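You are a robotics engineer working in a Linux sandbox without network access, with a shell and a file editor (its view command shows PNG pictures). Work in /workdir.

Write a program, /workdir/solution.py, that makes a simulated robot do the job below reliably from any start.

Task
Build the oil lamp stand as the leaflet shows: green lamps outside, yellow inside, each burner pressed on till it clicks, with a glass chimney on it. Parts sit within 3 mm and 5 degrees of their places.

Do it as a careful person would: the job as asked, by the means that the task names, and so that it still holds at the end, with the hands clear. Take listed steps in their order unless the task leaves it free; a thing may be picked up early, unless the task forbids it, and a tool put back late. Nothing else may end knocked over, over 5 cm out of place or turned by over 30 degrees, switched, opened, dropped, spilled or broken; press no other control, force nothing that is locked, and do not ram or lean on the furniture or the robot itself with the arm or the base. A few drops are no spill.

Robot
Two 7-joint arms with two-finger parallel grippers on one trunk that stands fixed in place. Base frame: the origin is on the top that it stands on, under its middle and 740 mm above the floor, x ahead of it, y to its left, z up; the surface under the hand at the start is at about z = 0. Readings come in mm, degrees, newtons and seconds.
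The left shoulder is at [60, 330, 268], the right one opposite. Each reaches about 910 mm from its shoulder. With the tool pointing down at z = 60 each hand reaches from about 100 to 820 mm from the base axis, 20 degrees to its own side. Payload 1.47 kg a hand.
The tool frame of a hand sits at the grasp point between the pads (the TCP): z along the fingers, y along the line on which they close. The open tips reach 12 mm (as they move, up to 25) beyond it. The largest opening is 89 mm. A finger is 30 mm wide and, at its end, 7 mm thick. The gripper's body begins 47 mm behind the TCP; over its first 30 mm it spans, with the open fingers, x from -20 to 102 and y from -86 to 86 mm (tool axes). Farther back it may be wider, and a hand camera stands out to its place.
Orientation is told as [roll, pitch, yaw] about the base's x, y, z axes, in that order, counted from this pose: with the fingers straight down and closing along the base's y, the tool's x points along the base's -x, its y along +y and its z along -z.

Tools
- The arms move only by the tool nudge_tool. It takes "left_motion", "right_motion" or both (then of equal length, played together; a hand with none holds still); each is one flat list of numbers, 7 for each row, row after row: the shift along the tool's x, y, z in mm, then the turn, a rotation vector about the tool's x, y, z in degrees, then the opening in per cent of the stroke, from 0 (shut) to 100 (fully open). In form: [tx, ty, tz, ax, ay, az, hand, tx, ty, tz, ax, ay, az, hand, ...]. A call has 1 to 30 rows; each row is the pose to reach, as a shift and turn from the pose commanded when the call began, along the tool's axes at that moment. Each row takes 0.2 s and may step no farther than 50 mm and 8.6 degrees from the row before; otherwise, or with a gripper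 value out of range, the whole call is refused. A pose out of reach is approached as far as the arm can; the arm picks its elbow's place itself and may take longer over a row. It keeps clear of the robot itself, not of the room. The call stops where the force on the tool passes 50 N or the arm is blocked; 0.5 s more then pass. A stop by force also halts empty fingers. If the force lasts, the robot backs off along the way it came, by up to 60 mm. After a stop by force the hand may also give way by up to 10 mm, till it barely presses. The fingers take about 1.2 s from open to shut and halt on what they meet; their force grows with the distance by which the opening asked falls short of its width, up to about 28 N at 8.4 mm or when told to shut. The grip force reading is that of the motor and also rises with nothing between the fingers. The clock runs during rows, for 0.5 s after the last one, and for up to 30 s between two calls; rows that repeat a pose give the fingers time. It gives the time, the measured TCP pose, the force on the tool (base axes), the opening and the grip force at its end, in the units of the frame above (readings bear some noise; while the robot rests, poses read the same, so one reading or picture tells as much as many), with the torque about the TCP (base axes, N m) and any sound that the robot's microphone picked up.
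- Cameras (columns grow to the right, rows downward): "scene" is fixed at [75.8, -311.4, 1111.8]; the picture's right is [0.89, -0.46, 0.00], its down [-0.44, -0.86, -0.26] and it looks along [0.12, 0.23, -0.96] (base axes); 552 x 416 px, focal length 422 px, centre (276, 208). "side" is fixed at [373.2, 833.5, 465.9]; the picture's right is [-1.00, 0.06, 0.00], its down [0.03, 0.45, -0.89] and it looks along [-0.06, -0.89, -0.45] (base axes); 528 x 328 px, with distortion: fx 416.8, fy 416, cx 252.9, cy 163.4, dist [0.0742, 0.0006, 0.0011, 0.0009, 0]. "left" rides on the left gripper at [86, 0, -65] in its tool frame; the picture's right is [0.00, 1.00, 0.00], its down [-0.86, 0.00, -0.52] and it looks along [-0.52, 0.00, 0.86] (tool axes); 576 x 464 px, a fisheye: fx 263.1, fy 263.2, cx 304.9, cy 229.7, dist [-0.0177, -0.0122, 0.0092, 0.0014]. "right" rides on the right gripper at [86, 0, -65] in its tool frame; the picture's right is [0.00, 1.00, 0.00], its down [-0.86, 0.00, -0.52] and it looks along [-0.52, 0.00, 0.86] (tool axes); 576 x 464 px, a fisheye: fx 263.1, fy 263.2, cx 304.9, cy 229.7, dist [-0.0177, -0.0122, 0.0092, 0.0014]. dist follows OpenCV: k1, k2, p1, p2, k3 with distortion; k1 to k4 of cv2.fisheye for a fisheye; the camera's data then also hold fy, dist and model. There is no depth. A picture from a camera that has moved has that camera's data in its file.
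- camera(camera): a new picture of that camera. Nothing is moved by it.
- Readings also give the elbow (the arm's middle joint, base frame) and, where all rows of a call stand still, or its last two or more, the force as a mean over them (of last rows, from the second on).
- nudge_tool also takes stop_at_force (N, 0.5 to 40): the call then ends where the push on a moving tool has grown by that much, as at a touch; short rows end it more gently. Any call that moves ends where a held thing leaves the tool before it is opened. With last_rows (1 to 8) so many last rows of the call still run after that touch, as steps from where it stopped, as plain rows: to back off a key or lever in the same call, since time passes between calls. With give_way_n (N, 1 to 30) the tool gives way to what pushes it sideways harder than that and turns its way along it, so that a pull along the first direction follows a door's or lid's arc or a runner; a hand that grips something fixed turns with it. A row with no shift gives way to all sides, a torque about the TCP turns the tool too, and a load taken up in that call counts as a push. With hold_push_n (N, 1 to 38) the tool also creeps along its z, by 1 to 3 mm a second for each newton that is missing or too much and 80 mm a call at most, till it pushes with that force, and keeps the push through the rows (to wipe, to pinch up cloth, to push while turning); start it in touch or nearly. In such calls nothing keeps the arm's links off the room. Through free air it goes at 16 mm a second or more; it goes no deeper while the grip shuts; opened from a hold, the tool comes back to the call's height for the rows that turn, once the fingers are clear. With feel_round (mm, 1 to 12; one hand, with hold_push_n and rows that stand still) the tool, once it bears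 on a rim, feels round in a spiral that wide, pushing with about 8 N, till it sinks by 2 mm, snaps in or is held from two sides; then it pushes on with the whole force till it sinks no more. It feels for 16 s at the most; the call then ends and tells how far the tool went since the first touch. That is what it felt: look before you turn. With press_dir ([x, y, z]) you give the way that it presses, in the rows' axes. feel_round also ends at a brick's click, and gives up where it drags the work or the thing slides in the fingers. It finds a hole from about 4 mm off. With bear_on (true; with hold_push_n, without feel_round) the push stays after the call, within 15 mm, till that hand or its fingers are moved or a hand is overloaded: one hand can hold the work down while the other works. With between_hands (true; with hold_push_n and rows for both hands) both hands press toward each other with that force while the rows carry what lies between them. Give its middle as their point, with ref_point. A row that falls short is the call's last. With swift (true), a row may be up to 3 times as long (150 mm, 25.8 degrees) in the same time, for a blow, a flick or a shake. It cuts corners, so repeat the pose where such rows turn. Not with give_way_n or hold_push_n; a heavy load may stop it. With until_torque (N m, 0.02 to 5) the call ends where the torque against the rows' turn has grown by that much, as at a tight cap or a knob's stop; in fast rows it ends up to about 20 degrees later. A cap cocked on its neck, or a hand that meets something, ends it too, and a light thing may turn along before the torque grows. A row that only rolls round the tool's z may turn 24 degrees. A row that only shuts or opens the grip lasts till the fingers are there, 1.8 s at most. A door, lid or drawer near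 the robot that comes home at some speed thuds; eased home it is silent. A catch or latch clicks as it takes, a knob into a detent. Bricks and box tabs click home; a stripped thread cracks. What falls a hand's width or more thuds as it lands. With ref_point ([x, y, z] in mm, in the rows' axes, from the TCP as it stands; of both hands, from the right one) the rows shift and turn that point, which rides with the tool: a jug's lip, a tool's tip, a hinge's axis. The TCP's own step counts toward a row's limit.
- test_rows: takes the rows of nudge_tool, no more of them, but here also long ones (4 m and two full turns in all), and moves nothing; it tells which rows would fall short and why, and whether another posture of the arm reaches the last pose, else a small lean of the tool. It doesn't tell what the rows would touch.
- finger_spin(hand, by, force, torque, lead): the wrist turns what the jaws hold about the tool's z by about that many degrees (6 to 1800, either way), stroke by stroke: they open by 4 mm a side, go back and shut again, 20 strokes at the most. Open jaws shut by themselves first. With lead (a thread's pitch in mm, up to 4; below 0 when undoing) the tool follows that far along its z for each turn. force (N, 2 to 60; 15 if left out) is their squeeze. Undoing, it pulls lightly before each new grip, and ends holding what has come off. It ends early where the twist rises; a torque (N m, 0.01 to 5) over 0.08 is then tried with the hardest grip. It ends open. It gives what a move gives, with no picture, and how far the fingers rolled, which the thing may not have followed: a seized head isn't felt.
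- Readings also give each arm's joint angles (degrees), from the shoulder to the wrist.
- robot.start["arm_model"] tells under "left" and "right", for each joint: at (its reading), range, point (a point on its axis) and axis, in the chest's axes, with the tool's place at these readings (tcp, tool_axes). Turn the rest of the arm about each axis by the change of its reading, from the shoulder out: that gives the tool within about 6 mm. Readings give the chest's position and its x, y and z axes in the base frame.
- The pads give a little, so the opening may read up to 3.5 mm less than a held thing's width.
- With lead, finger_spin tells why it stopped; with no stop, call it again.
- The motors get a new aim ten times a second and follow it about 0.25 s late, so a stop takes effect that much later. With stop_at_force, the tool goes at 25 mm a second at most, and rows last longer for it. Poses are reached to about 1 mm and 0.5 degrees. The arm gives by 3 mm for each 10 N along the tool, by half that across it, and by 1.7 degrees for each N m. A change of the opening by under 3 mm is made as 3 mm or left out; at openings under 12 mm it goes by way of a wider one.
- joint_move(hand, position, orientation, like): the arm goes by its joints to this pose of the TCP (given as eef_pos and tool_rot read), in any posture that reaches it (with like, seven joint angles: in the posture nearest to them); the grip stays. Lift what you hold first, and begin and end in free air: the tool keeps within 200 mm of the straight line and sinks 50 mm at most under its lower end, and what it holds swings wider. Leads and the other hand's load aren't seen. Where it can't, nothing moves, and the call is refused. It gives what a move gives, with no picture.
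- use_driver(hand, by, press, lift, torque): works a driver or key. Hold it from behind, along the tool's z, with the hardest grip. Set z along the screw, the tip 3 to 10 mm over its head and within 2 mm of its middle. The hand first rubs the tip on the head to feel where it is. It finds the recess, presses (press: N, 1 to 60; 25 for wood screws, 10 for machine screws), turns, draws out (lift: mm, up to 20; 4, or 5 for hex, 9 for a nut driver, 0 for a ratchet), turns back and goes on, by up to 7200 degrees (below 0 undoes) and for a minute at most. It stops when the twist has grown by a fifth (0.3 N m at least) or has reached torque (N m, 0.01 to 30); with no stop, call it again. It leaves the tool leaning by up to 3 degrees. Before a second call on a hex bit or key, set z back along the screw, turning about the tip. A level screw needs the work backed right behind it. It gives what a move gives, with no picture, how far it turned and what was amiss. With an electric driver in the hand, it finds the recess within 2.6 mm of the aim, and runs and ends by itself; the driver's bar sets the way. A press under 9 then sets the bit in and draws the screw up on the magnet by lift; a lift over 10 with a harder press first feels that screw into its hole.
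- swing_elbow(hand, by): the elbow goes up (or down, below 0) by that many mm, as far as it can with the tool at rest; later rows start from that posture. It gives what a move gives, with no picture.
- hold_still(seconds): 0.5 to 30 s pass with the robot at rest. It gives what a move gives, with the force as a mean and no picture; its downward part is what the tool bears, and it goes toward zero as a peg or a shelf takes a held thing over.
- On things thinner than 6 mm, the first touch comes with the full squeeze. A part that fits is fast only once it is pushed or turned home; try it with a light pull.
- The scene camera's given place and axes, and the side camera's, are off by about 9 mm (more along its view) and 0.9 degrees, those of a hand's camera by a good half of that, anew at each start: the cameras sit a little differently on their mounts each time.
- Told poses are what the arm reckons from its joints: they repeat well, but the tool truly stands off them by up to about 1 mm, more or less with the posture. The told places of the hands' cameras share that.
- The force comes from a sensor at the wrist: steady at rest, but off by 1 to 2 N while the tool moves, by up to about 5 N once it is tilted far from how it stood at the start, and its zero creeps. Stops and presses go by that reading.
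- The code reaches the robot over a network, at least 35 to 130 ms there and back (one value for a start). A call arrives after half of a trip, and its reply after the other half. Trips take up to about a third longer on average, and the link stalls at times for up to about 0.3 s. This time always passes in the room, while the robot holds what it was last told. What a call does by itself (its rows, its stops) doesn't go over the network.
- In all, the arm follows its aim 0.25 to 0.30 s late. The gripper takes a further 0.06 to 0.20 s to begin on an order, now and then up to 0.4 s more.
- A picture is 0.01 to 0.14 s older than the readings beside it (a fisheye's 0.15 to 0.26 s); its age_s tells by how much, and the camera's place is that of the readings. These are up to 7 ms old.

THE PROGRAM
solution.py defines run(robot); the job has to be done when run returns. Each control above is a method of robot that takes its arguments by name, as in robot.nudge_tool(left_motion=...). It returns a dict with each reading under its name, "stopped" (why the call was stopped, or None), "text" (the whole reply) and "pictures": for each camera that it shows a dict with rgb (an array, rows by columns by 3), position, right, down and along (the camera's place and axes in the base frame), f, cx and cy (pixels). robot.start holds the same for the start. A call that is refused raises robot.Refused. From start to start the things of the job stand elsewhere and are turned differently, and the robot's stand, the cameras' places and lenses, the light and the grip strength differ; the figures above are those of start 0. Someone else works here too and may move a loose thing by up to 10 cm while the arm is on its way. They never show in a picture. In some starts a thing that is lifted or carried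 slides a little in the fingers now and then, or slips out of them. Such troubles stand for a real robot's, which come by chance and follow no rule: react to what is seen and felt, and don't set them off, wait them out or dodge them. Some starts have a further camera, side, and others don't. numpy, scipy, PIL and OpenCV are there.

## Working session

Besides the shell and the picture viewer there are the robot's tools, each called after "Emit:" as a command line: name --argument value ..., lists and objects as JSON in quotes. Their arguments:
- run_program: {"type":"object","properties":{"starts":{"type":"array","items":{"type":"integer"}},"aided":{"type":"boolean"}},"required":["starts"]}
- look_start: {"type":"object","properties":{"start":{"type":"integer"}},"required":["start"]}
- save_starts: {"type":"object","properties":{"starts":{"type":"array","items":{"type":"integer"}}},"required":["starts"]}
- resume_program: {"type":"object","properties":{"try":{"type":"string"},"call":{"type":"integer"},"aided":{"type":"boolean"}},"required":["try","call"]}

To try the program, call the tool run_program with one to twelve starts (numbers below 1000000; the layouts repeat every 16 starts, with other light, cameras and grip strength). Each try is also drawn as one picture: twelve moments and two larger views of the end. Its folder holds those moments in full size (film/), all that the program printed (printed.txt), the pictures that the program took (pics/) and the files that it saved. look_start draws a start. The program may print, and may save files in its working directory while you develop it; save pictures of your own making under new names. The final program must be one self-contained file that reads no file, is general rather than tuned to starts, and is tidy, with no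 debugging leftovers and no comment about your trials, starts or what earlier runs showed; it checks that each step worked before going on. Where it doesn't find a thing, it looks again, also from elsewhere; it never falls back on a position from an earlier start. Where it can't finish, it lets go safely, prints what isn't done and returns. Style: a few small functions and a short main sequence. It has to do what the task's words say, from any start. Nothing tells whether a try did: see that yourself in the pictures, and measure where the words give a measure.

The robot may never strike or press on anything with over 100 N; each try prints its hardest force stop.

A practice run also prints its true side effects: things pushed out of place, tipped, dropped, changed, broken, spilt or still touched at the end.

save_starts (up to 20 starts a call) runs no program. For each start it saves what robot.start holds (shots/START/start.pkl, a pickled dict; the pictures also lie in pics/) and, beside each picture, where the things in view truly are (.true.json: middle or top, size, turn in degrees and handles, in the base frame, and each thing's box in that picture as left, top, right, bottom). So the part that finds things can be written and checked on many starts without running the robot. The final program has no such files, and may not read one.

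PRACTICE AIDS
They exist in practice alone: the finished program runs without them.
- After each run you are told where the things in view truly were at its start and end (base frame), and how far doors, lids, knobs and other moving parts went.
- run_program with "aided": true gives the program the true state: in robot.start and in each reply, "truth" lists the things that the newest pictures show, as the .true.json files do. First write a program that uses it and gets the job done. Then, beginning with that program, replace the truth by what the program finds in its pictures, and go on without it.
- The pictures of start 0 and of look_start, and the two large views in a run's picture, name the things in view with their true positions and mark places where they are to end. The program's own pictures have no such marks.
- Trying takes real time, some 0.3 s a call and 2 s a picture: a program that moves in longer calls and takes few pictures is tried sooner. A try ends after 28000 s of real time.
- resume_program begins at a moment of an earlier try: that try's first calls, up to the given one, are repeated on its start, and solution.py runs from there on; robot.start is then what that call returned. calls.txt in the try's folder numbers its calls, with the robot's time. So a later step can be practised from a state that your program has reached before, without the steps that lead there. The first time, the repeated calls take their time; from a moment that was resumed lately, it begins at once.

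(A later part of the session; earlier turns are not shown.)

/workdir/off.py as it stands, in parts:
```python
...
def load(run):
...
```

View /workdir/runs/073_start140/film.png

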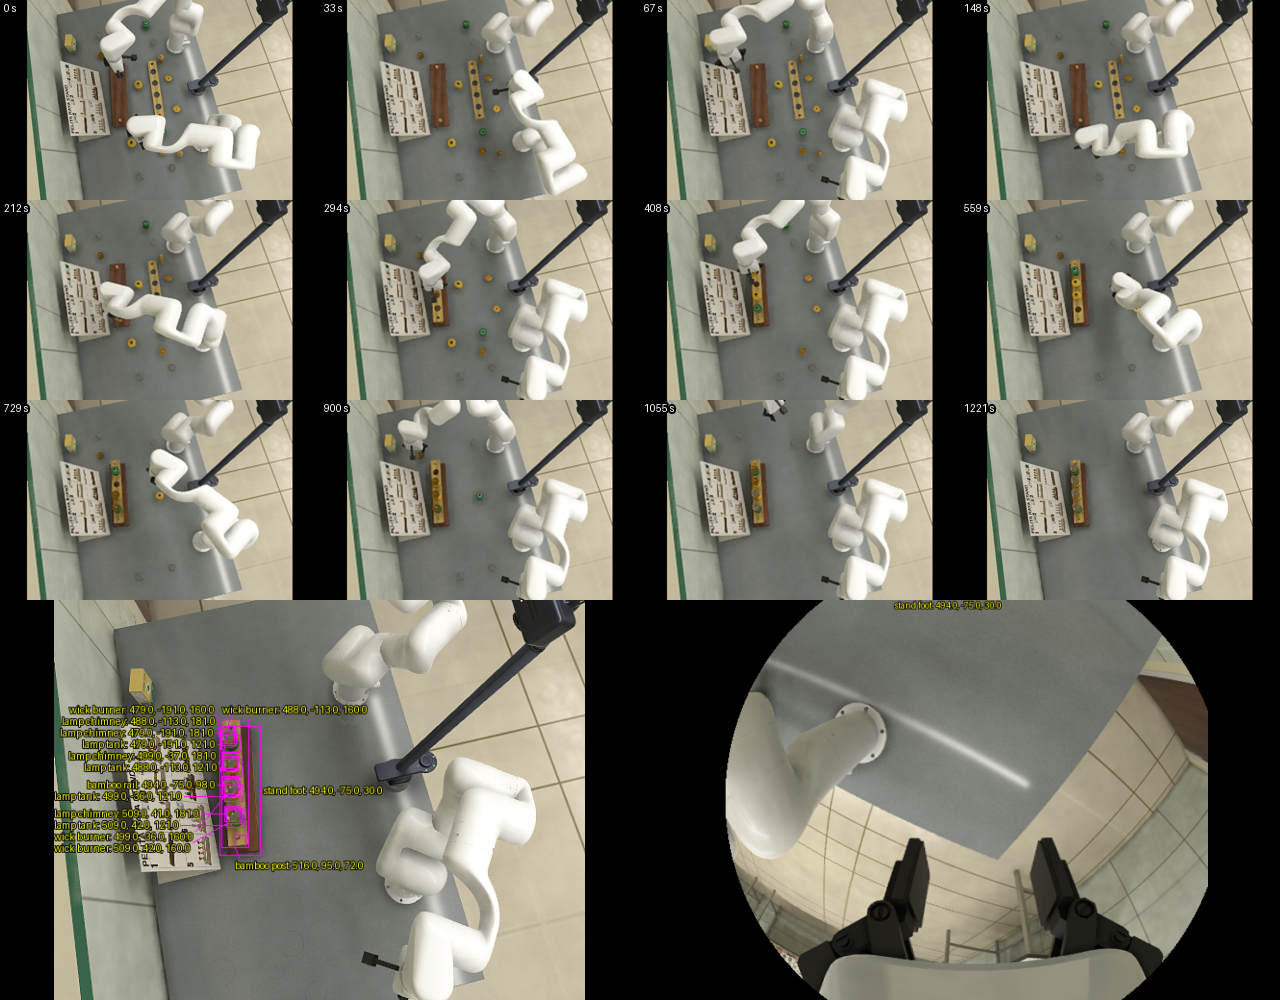

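```bash
cd /workdir; md5sum solution.py; cat runs/073_start14[01]/printed.txt | grep -v "^ *$"
```

```text
685faaf80cf5abf23f6bb387866d463f  solution.py
The stand is built.
Looking again: the left hand was held up on its way.
Looking again: no lamp stands ready for its place.
The stand is built.
```

```bash
cd /workdir && python3 - <<'E'
import cv2,numpy as np,glob,os
num=lambda f:int(os.path.basename(f).split('_')[0])
F=sorted(glob.glob('runs/073_start140/pics/*right.png'),key=num)[-12:]
ims=[cv2.imread(f) for f in (F[2],F[3],F[7],F[8])]
cv2.imwrite('v/c.png',np.vstack([np.hstack(ims[:2]),np.hstack(ims[2:])]))
E
```

```text
(no output)
```

Emit:
run_program --starts '[160,145,162,147,148,153]'

```text
start 160: the program ran to its end; ended at 1553 s after 1061 calls; force stops 0; side effects: none; picture: runs/074_start160/film.png
truly, at the start (base frame, mm): stand foot middle [448.0, -87.0, 30.0], turned -68.0 degrees; bamboo post middle [349.0, 397.0, 44.0], turned 100.0 degrees; bamboo post middle [279.0, -325.0, 44.0], turned -121.0 degrees; bamboo rail middle [277.0, 26.0, 8.0], turned -91.0 degrees; lamp tank middle [151.0, -477.0, 29.0], turned 70.0 degrees; lamp chimney middle [255.0, -426.0, 28.0], turned -115.0 degrees; lamp tank middle [145.0, 249.0, 29.0], turned -102.0 degrees; lamp chimney middle [507.0, 205.0, 28.0], turned 27.0 degrees; lamp tank middle [431.0, -421.0, 29.0], turned 63.0 degrees; lamp chimney middle [119.0, 109.0, 28.0], turned -103.0 degrees; lamp tank middle [201.0, 378.0, 29.0], turned -53.0 degrees; lamp chimney middle [155.0, -369.0, 28.0], turned 138.0 degrees; wick burner middle [412.0, 226.0, 17.0], turned -140.0 degrees; wick burner middle [246.0, -217.0, 17.0], turned 60.0 degrees; wick burner middle [314.0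, 280.0, 17.0], turned 124.0 degrees; wick burner middle [298.0, -549.0, 17.0], turned 24.0 degrees
truly, at the end (base frame, mm): stand foot middle [448.0, -87.0, 30.0], turned -68.0 degrees; bamboo post middle [383.0, 73.0, 72.0], turned 62.0 degrees; bamboo post middle [513.0, -247.0, 72.0], turned -121.0 degrees; bamboo rail middle [449.0, -87.0, 98.0], turned -68.0 degrees; lamp tank middle [492.0, -195.0, 121.0], turned 85.0 degrees; lamp chimney middle [463.0, -122.0, 181.0], turned -39.0 degrees; lamp tank middle [433.0, -50.0, 121.0], turned -143.0 degrees; lamp chimney middle [406.0, 21.0, 181.0], turned 22.0 degrees; lamp tank middle [463.0, -122.0, 121.0], turned 93.0 degrees; lamp chimney middle [433.0, -50.0, 181.0], turned -3.0 degrees; lamp tank middle [406.0, 21.0, 121.0], turned -143.0 degrees; lamp chimney middle [492.0, -195.0, 181.0], turned -119.0 degrees; wick burner middle [433.0, -50.0, 160.0], turned -151.0 degrees; wick burner middle [463.0, -122.0, 160.0], turned 150.0 degrees; wick burner middle [406.0, 21.0, 160.0], turned 50.0 degrees; wick burner middle [492.0, -195.0, 160.0], turned -90.0 degrees
Looking again: the left hand was held up on its way.
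Looking again: the right hand was held up on its way.
The stand is built.

start 145: the program ran to its end; ended at 1309 s after 933 calls; force stops 0; side effects: none; picture: runs/074_start145/film.png
truly, at the start (base frame, mm): stand foot middle [386.0, -16.0, 30.0], turned -84.0 degrees; bamboo post middle [516.0, -48.0, 44.0], turned -122.0 degrees; bamboo post middle [138.0, -432.0, 44.0], turned -83.0 degrees; bamboo rail middle [189.0, 12.0, 8.0], turned -99.0 degrees; lamp tank middle [255.0, -300.0, 29.0], turned 76.0 degrees; lamp chimney middle [164.0, -250.0, 28.0], turned -127.0 degrees; lamp tank middle [200.0, 272.0, 29.0], turned -16.0 degrees; lamp chimney middle [361.0, 413.0, 28.0], turned -175.0 degrees; lamp tank middle [324.0, -377.0, 29.0], turned -164.0 degrees; lamp chimney middle [497.0, 135.0, 28.0], turned -103.0 degrees; lamp tank middle [396.0, 319.0, 29.0], turned -171.0 degrees; lamp chimney middle [556.0, -298.0, 28.0], turned 75.0 degrees; wick burner middle [524.0, 22.0, 17.0], turned 87.0 degrees; wick burner middle [519.0, -157.0, 17.0], turned 169.0 degrees; wick burner middle [260.0, 368.0, 17.0], turned 154.0 degrees; wick burner middle [441.0, -332.0, 17.0], turned 130.0 degrees
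truly, at the end (base frame, mm): stand foot middle [386.0, -16.0, 30.0], turned -84.0 degrees; bamboo post middle [369.0, 155.0, 72.0], turned -122.0 degrees; bamboo post middle [404.0, -188.0, 72.0], turned 51.0 degrees; bamboo rail middle [386.0, -16.0, 98.0], turned -84.0 degrees; lamp tank middle [398.0, -132.0, 121.0], turned 56.0 degrees; lamp chimney middle [390.0, -54.0, 181.0], turned 158.0 degrees; lamp tank middle [382.0, 23.0, 121.0], turned -93.0 degrees; lamp chimney middle [374.0, 101.0, 181.0], turned 140.0 degrees; lamp tank middle [390.0, -54.0, 121.0], turned -149.0 degrees; lamp chimney middle [383.0, 23.0, 181.0], turned -177.0 degrees; lamp tank middle [375.0, 101.0, 121.0], turned 170.0 degrees; lamp chimney middle [398.0, -133.0, 181.0], turned 105.0 degrees; wick burner middle [382.0, 23.0, 160.0], turned 132.0 degrees; wick burner middle [390.0, -54.0, 160.0], turned -51.0 degrees; wick burner middle [375.0, 101.0, 160.0], turned 96.0 degrees; wick burner middle [398.0, -132.0, 160.0], turned -106.0 degrees
The stand is built.

start 162: the program ran to its end; ended at 1426 s after 987 calls; force stops 0; side effects: none; picture: runs/074_start162/film.png
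truly, at the start (base frame, mm): stand foot middle [431.0, 32.0, 30.0], turned -84.0 degrees; bamboo post middle [547.0, 433.0, 44.0], turned -10.0 degrees; bamboo post middle [279.0, -121.0, 44.0], turned -63.0 degrees; bamboo rail middle [294.0, 127.0, 8.0], turned -91.0 degrees; lamp tank middle [515.0, -316.0, 29.0], turned -111.0 degrees; lamp chimney middle [494.0, -221.0, 28.0], turned -84.0 degrees; lamp tank middle [470.0, 293.0, 29.0], turned 141.0 degrees; lamp chimney middle [211.0, 380.0, 28.0], turned 91.0 degrees; lamp tank middle [176.0, -24.0, 29.0], turned -24.0 degrees; lamp chimney middle [122.0, 170.0, 28.0], turned -67.0 degrees; lamp tank middle [389.0, 600.0, 29.0], turned 157.0 degrees; lamp chimney middle [86.0, -224.0, 28.0], turned 108.0 degrees; wick burner middle [474.0, 489.0, 17.0], turned -154.0 degrees; wick burner middle [175.0, -404.0, 17.0], turned -90.0 degrees; wick burner middle [345.0, 441.0, 17.0], turned -158.0 degrees; wick burner middle [99.0, -121.0, 17.0], turned 43.0 degrees
truly, at the end (base frame, mm): stand foot middle [431.0, 32.0, 30.0], turned -84.0 degrees; bamboo post middle [413.0, 204.0, 72.0], turned -41.0 degrees; bamboo post middle [449.0, -138.0, 72.0], turned -77.0 degrees; bamboo rail middle [431.0, 34.0, 98.0], turned -84.0 degrees; lamp tank middle [443.0, -83.0, 121.0], turned -97.0 degrees; lamp chimney middle [435.0, -6.0, 181.0], turned 80.0 degrees; lamp tank middle [427.0, 72.0, 121.0], turned -9.0 degrees; lamp chimney middle [418.0, 151.0, 181.0], turned 125.0 degrees; lamp tank middle [435.0, -6.0, 121.0], turned -35.0 degrees; lamp chimney middle [427.0, 72.0, 181.0], turned -1.0 degrees; lamp tank middle [417.0, 151.0, 121.0], turned 100.0 degrees; lamp chimney middle [443.0, -83.0, 181.0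], turned 141.0 degrees; wick burner middle [417.0, 151.0, 160.0], turned 166.0 degrees; wick burner middle [443.0, -83.0, 160.0], turned 128.0 degrees; wick burner middle [427.0, 72.0, 160.0], turned 162.0 degrees; wick burner middle [435.0, -6.0, 160.0], turned 146.0 degrees
Looking again: the chimney is not in the left hand.
The stand is built.

start 147: the program ran to its end; ended at 1346 s after 889 calls; force stops 0; side effects: none; picture: runs/074_start147/film.png
truly, at the start (base frame, mm): stand foot middle [417.0, -248.0, 30.0], turned -91.0 degrees; bamboo post middle [285.0, -110.0, 44.0], turned -117.0 degrees; bamboo post middle [411.0, -617.0, 44.0], turned 17.0 degrees; bamboo rail middle [192.0, -264.0, 8.0], turned -89.0 degrees; lamp tank middle [228.0, -509.0, 29.0], turned -117.0 degrees; lamp chimney middle [115.0, -462.0, 28.0], turned 149.0 degrees; lamp tank middle [413.0, 163.0, 29.0], turned -88.0 degrees; lamp chimney middle [559.0, 54.0, 28.0], turned 123.0 degrees; lamp tank middle [425.0, -523.0, 29.0], turned 102.0 degrees; lamp chimney middle [324.0, 191.0, 28.0], turned -7.0 degrees; lamp tank middle [536.0, -69.0, 29.0], turned -158.0 degrees; lamp chimney middle [155.0, -601.0, 28.0], turned 83.0 degrees; wick burner middle [208.0, 27.0, 17.0], turned -67.0 degrees; wick burner middle [351.0, -506.0, 17.0], turned -121.0 degrees; wick burner middle [185.0, 100.0, 17.0], turned 107.0 degrees; wick burner middle [511.0, -282.0, 17.0], turned 88.0 degrees
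truly, at the end (base frame, mm): stand foot middle [417.0, -248.0, 30.0], turned -91.0 degrees; bamboo post middle [419.0, -76.0, 72.0], turned -128.0 degrees; bamboo post middle [414.0, -420.0, 72.0], turned 31.0 degrees; bamboo rail middle [417.0, -247.0, 98.0], turned -91.0 degrees; lamp tank middle [416.0, -364.0, 121.0], turned -56.0 degrees; lamp chimney middle [415.0, -286.0, 181.0], turned 179.0 degrees; lamp tank middle [417.0, -208.0, 121.0], turned -113.0 degrees; lamp chimney middle [416.0, -208.0, 181.0], turned 107.0 degrees; lamp tank middle [416.0, -286.0, 121.0], turned -135.0 degrees; lamp chimney middle [418.0, -131.0, 181.0], turned -6.0 degrees; lamp tank middle [419.0, -131.0, 121.0], turned -169.0 degrees; lamp chimney middle [415.0, -365.0, 181.0], turned 159.0 degrees; wick burner middle [417.0, -208.0, 160.0], turned 85.0 degrees; wick burner middle [416.0, -364.0, 160.0], turned -105.0 degrees; wick burner middle [419.0, -131.0, 160.0], turned 75.0 degrees; wick burner middle [416.0, -286.0, 160.0], turned 17.0 degrees
Looking again: the tank is not in the right hand.
The stand is built.

start 148: the program ran to its end; ended at 1521 s after 1038 calls; force stops 0; side effects: none; picture: runs/074_start148/film.png
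truly, at the start (base frame, mm): stand foot middle [426.0, 74.0, 30.0], turned 69.0 degrees; bamboo post middle [771.0, 498.0, 44.0], turned 89.0 degrees; bamboo post middle [312.0, -233.0, 44.0], turned 20.0 degrees; bamboo rail middle [319.0, 239.0, 8.0], turned -131.0 degrees; lamp tank middle [29.0, -104.0, 29.0], turned -165.0 degrees; lamp chimney middle [103.0, 107.0, 28.0], turned -113.0 degrees; lamp tank middle [708.0, 202.0, 29.0], turned 21.0 degrees; lamp chimney middle [592.0, 314.0, 28.0], turned -161.0 degrees; lamp tank middle [-42.0, -154.0, 29.0], turned 46.0 degrees; lamp chimney middle [479.0, 426.0, 28.0], turned 34.0 degrees; lamp tank middle [623.0, 436.0, 29.0], turned 147.0 degrees; lamp chimney middle [134.0, 29.0, 28.0], turned -13.0 degrees; wick burner middle [430.0, 517.0, 17.0], turned 21.0 degrees; wick burner middle [226.0, -204.0, 17.0], turned -31.0 degrees; wick burner middle [178.0, 274.0, 17.0], turned 101.0 degrees; wick burner middle [196.0, -288.0, 17.0], turned -54.0 degrees
truly, at the end (base frame, mm): stand foot middle [426.0, 74.0, 30.0], turned 69.0 degrees; bamboo post middle [488.0, 234.0, 72.0], turned 58.0 degrees; bamboo post middle [365.0, -87.0, 72.0], turned 50.0 degrees; bamboo rail middle [426.0, 73.0, 98.0], turned -111.0 degrees; lamp tank middle [384.0, -37.0, 121.0], turned 34.0 degrees; lamp chimney middle [413.0, 37.0, 181.0], turned -141.0 degrees; lamp tank middle [441.0, 110.0, 121.0], turned -25.0 degrees; lamp chimney middle [441.0, 110.0, 181.0], turned 37.0 degrees; lamp tank middle [413.0, 37.0, 121.0], turned -57.0 degrees; lamp chimney middle [468.0, 183.0, 181.0], turned 4.0 degrees; lamp tank middle [468.0, 183.0, 121.0], turned 102.0 degrees; lamp chimney middle [384.0, -37.0, 181.0],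 turned 51.0 degrees; wick burner middle [468.0, 183.0, 160.0], turned -39.0 degrees; wick burner middle [413.0, 37.0, 160.0], turned 15.0 degrees; wick burner middle [441.0, 110.0, 160.0], turned 28.0 degrees; wick burner middle [384.0, -37.0, 160.0], turned 74.0 degrees
Looking again: the left hand was held up on its way.
Looking again: the chimney is not in the left hand.
The stand is built.

start 153: the program ran to its end; ended at 1236 s after 873 calls; force stops 0; side effects: none; picture: runs/074_start153/film.png
truly, at the start (base frame, mm): stand foot middle [399.0, -63.0, 30.0], turned -92.0 degrees; bamboo post middle [532.0, -36.0, 44.0], turned 126.0 degrees; bamboo post middle [509.0, -456.0, 44.0], turned -96.0 degrees; bamboo rail middle [293.0, -68.0, 8.0], turned -88.0 degrees; lamp tank middle [439.0, -359.0, 29.0], turned -25.0 degrees; lamp chimney middle [539.0, -229.0, 28.0], turned -15.0 degrees; lamp tank middle [397.0, 361.0, 29.0], turned -61.0 degrees; lamp chimney middle [496.0, 280.0, 28.0], turned -39.0 degrees; lamp tank middle [186.0, -342.0, 29.0], turned -80.0 degrees; lamp chimney middle [239.0, 204.0, 28.0], turned -79.0 degrees; lamp tank middle [207.0, 27.0, 29.0], turned -118.0 degrees; lamp chimney middle [287.0, -331.0, 28.0], turned 18.0 degrees; wick burner middle [342.0, 450.0, 17.0], turned 16.0 degrees; wick burner middle [84.0, -172.0, 17.0], turned 78.0 degrees; wick burner middle [355.0, 221.0, 17.0], turned 64.0 degrees; wick burner middle [225.0, -566.0, 17.0], turned -77.0 degrees
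truly, at the end (base frame, mm): stand foot middle [399.0, -63.0, 30.0], turned -92.0 degrees; bamboo post middle [405.0, 110.0, 72.0], turned 126.0 degrees; bamboo post middle [393.0, -235.0, 72.0], turned -66.0 degrees; bamboo rail middle [399.0, -62.0, 98.0], turned -92.0 degrees; lamp tank middle [396.0, -180.0, 121.0], turned 5.0 degrees; lamp chimney middle [398.0, -100.0, 181.0], turned 31.0 degrees; lamp tank middle [400.0, -24.0, 121.0], turned -109.0 degrees; lamp chimney middle [403.0, 56.0, 181.0], turned -69.0 degrees; lamp tank middle [398.0, -101.0, 121.0], turned -110.0 degrees; lamp chimney middle [401.0, -25.0, 181.0], turned -79.0 degrees; lamp tank middle [403.0, 55.0, 121.0], turned -75.0 degrees; lamp chimney middle [396.0, -179.0, 181.0], turned 33.0 degrees; wick burner middle [403.0, 55.0, 160.0], turned -31.0 degrees; wick burner middle [398.0, -101.0, 160.0], turned -175.0 degrees; wick burner middle [400.0, -24.0, 160.0], turned 62.0 degrees; wick burner middle [396.0, -180.0, 160.0], turned 87.0 degrees
The stand is built.
```

View /workdir/v/c.png

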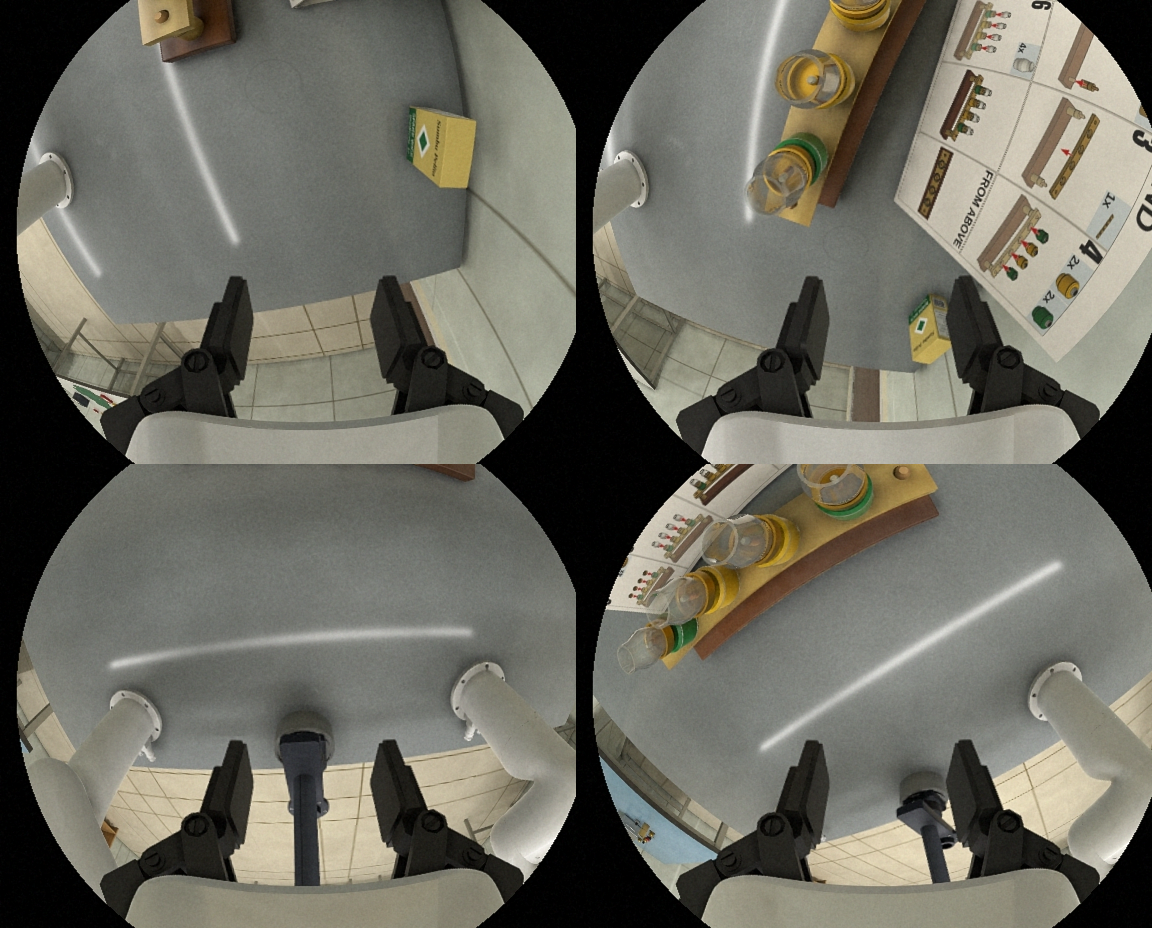

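```bash
cd /workdir && cat > t70.py <<'E'
import numpy as np
# foot x y yaw | posts | rail | tanks (1 and 4 green) | chimneys
D={138:((417,165,-99),[(445,336),(389,-4)],(417,166),[(397,50),(423,205),(411,127),(436,282)],[(411,128),(423,205),(436,282),(397,50)]),
139:((394,216,90),[(394,388),(393,44)],(394,217),[(393,99),(394,255),(393,178),(395,334)],[(394,99),(395,333),(394,255),(393,178)]),
140:((494,-75,-98),[(516,95)],(494,-75),[(479,-191),(499,-36),(488,-113),(509,42)],[(479,-191),(509,41),(499,-37),(488,-113)]),
141:((503,41,88),[(509,212),(496,-132)],(503,41),[(499,-75),(505,81),(502,3),(507,158)],[(500,-74),(505,81),(508,158),(501,3)]),
142:((406,-84,-88),[(399,88),(413,-257)],(406,-84),[(410,-201),(405,-45),(408,-123),(401,34)],[(410,-201),(401,33),(405,-46),(408,-123)]),
143:((388,259,-89),[(385,431),(391,87)],(388,260),[(391,142),(387,299),(389,221),(384,377)],[(391,142),(384,378),(387,299),(389,220)]),
160:((448,-87,-68),[(383,73),(513,-247)],(449,-87),[(492,-195),(433,-50),(463,-122),(406,21)],[(463,-122),(406,21),(433,-50),(492,-195)]),
145:((386,-16,-84),[(369,155),(404,-188)],(386,-16),[(398,-132),(382,23),(390,-54),(375,101)],[(390,-54),(374,101),(383,23),(398,-133)]),
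162:((431,32,-84),[(413,204),(449,-138)],(431,34),[(443,-83),(427,72),(435,-6),(417,151)],[(435,-6),(418,151),(427,72),(443,-83)]),
147:((417,-248,-91),[(419,-76),(414,-420)],(417,-247),[(416,-364),(417,-208),(416,-286),(419,-131)],[(415,-286),(416,-208),(418,-131),(415,-365)]),
148:((426,74,69),[(488,234),(365,-87)],(426,73),[(384,-37),(441,110),(413,37),(468,183)],[(413,37),(441,110),(468,183),(384,-37)]),
153:((399,-63,-92),[(405,110),(393,-235)],(399,-62),[(396,-180),(400,-24),(398,-101),(403,55)],[(398,-100),(403,56),(401,-25),(396,-179)])}
for s,(f,P,r,T,C) in D.items():
    u=np.array([np.cos(np.radians(f[2])),np.sin(np.radians(f[2]))]); c=np.array(f[:2])
    dev=lambda pts,xs,c=c:max(min(np.linalg.norm(p-c-x*u) for x in xs) for p in np.array(pts))
    H=(-117,-39,39,117); outer=[round(abs((np.array(t)-c)@u))>80 for t in T]
    print(s,'from foot: post %.1f rail %.1f tank %.1f chimney %.1f | tank from rail %.1f'%(dev(P,(-172,172)),dev([r],(0,)),dev(T,H),dev(C,H),dev(T,H,np.array(r))),outer==[True,False,False,True])
E
python3 t70.py; python3 - <<'E'
import json,glob
f=sorted(glob.glob('/workdir/shots/2/pics/*.true.json'))[0]; T=json.load(open(f)); T=T['things'] if isinstance(T,dict) else T
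print([t for t in T if 'foot' in t['name']])
E
```

```text
138 from foot: post 1.6 rail 1.0 tank 1.8 chimney 1.8 | tank from rail 1.8 True
139 from foot: post 1.0 rail 1.0 tank 1.4 chimney 1.4 | tank from rail 1.4 True
140 from foot: post 2.0 rail 0.0 tank 1.7 chimney 1.3 | tank from rail 1.7 True
141 from foot: post 1.5 rail 0.0 tank 1.2 chimney 2.2 | tank from rail 1.2 True
142 from foot: post 1.5 rail 0.0 tank 1.4 chimney 1.0 | tank from rail 1.4 True
143 from foot: post 0.0 rail 1.0 tank 2.2 chimney 2.8 | tank from rail 2.0 True
160 from foot: post 0.8 rail 1.0 tank 1.9 chimney 1.9 | tank from rail 1.6 True
145 from foot: post 1.0 rail 0.0 tank 1.4 chimney 1.1 | tank from rail 1.4 True
162 from foot: post 1.1 rail 2.0 tank 3.2 chimney 2.8 | tank from rail 1.9 True
147 from foot: post 1.0 rail 1.0 tank 1.4 chimney 2.0 | tank from rail 1.0 True
148 from foot: post 0.8 rail 1.0 tank 1.8 chimney 1.8 | tank from rail 1.2 True
153 from foot: post 1.1 rail 1.0 tank 1.1 chimney 2.1 | tank from rail 1.5 True
[{'name': 'stand foot', 'centre': [431.0, 32.0, 30.0], 'size': [410.0, 100.0, 59.0], 'yaw': -84.0, 'tilt': 0, 'foot_top_z': [0.0, 59.0], 'box': [21, 121, 164, 218]}]
```

```bash
cd /workdir && md5sum solution.py && wc -l solution.py && python3 -m py_compile solution.py && echo compiled && grep -nE "open\(|pickle|\.json|truth|imwrite|np\.save|np\.load" solution.py; grep -nE "^(import|from) " solution.py; sed -n '/^def run/,$p' solution.py
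```

```text
685faaf80cf5abf23f6bb387866d463f  solution.py
1309 solution.py
compiled
5:import itertools
6:import re
7:from collections import namedtuple
8:from contextlib import suppress
10:import cv2
11:import numpy as np
12:from scipy import ndimage
13:from scipy.spatial.transform import Rotation
def run(robot):
    hands = [Hand(robot, name) for name in ("left", "right")]
    pictures = robot.start["pictures"]
    room = Room(hands, find_leaflet([View(pictures["scene"])] + [View(pictures[hand.name], hand) for hand in hands]))
    for attempt in range(12):
        try:
            for hand in hands * bool(attempt):
                free_hand(hand, room)
            survey(room, skew=(0, 0, 1, -1)[attempt % 4])
            if not not_done(room):
                return print("The stand is built.")
            build(room)
        except Trouble as trouble:
            print(f"Looking again: {trouble}.")
    for hand in hands:
        with suppress(Trouble):
            free_hand(hand, room)
            park(hand, room)
    print("Not in place:", ", ".join(not_done(room)) or "nothing, but the last look is lacking")
```

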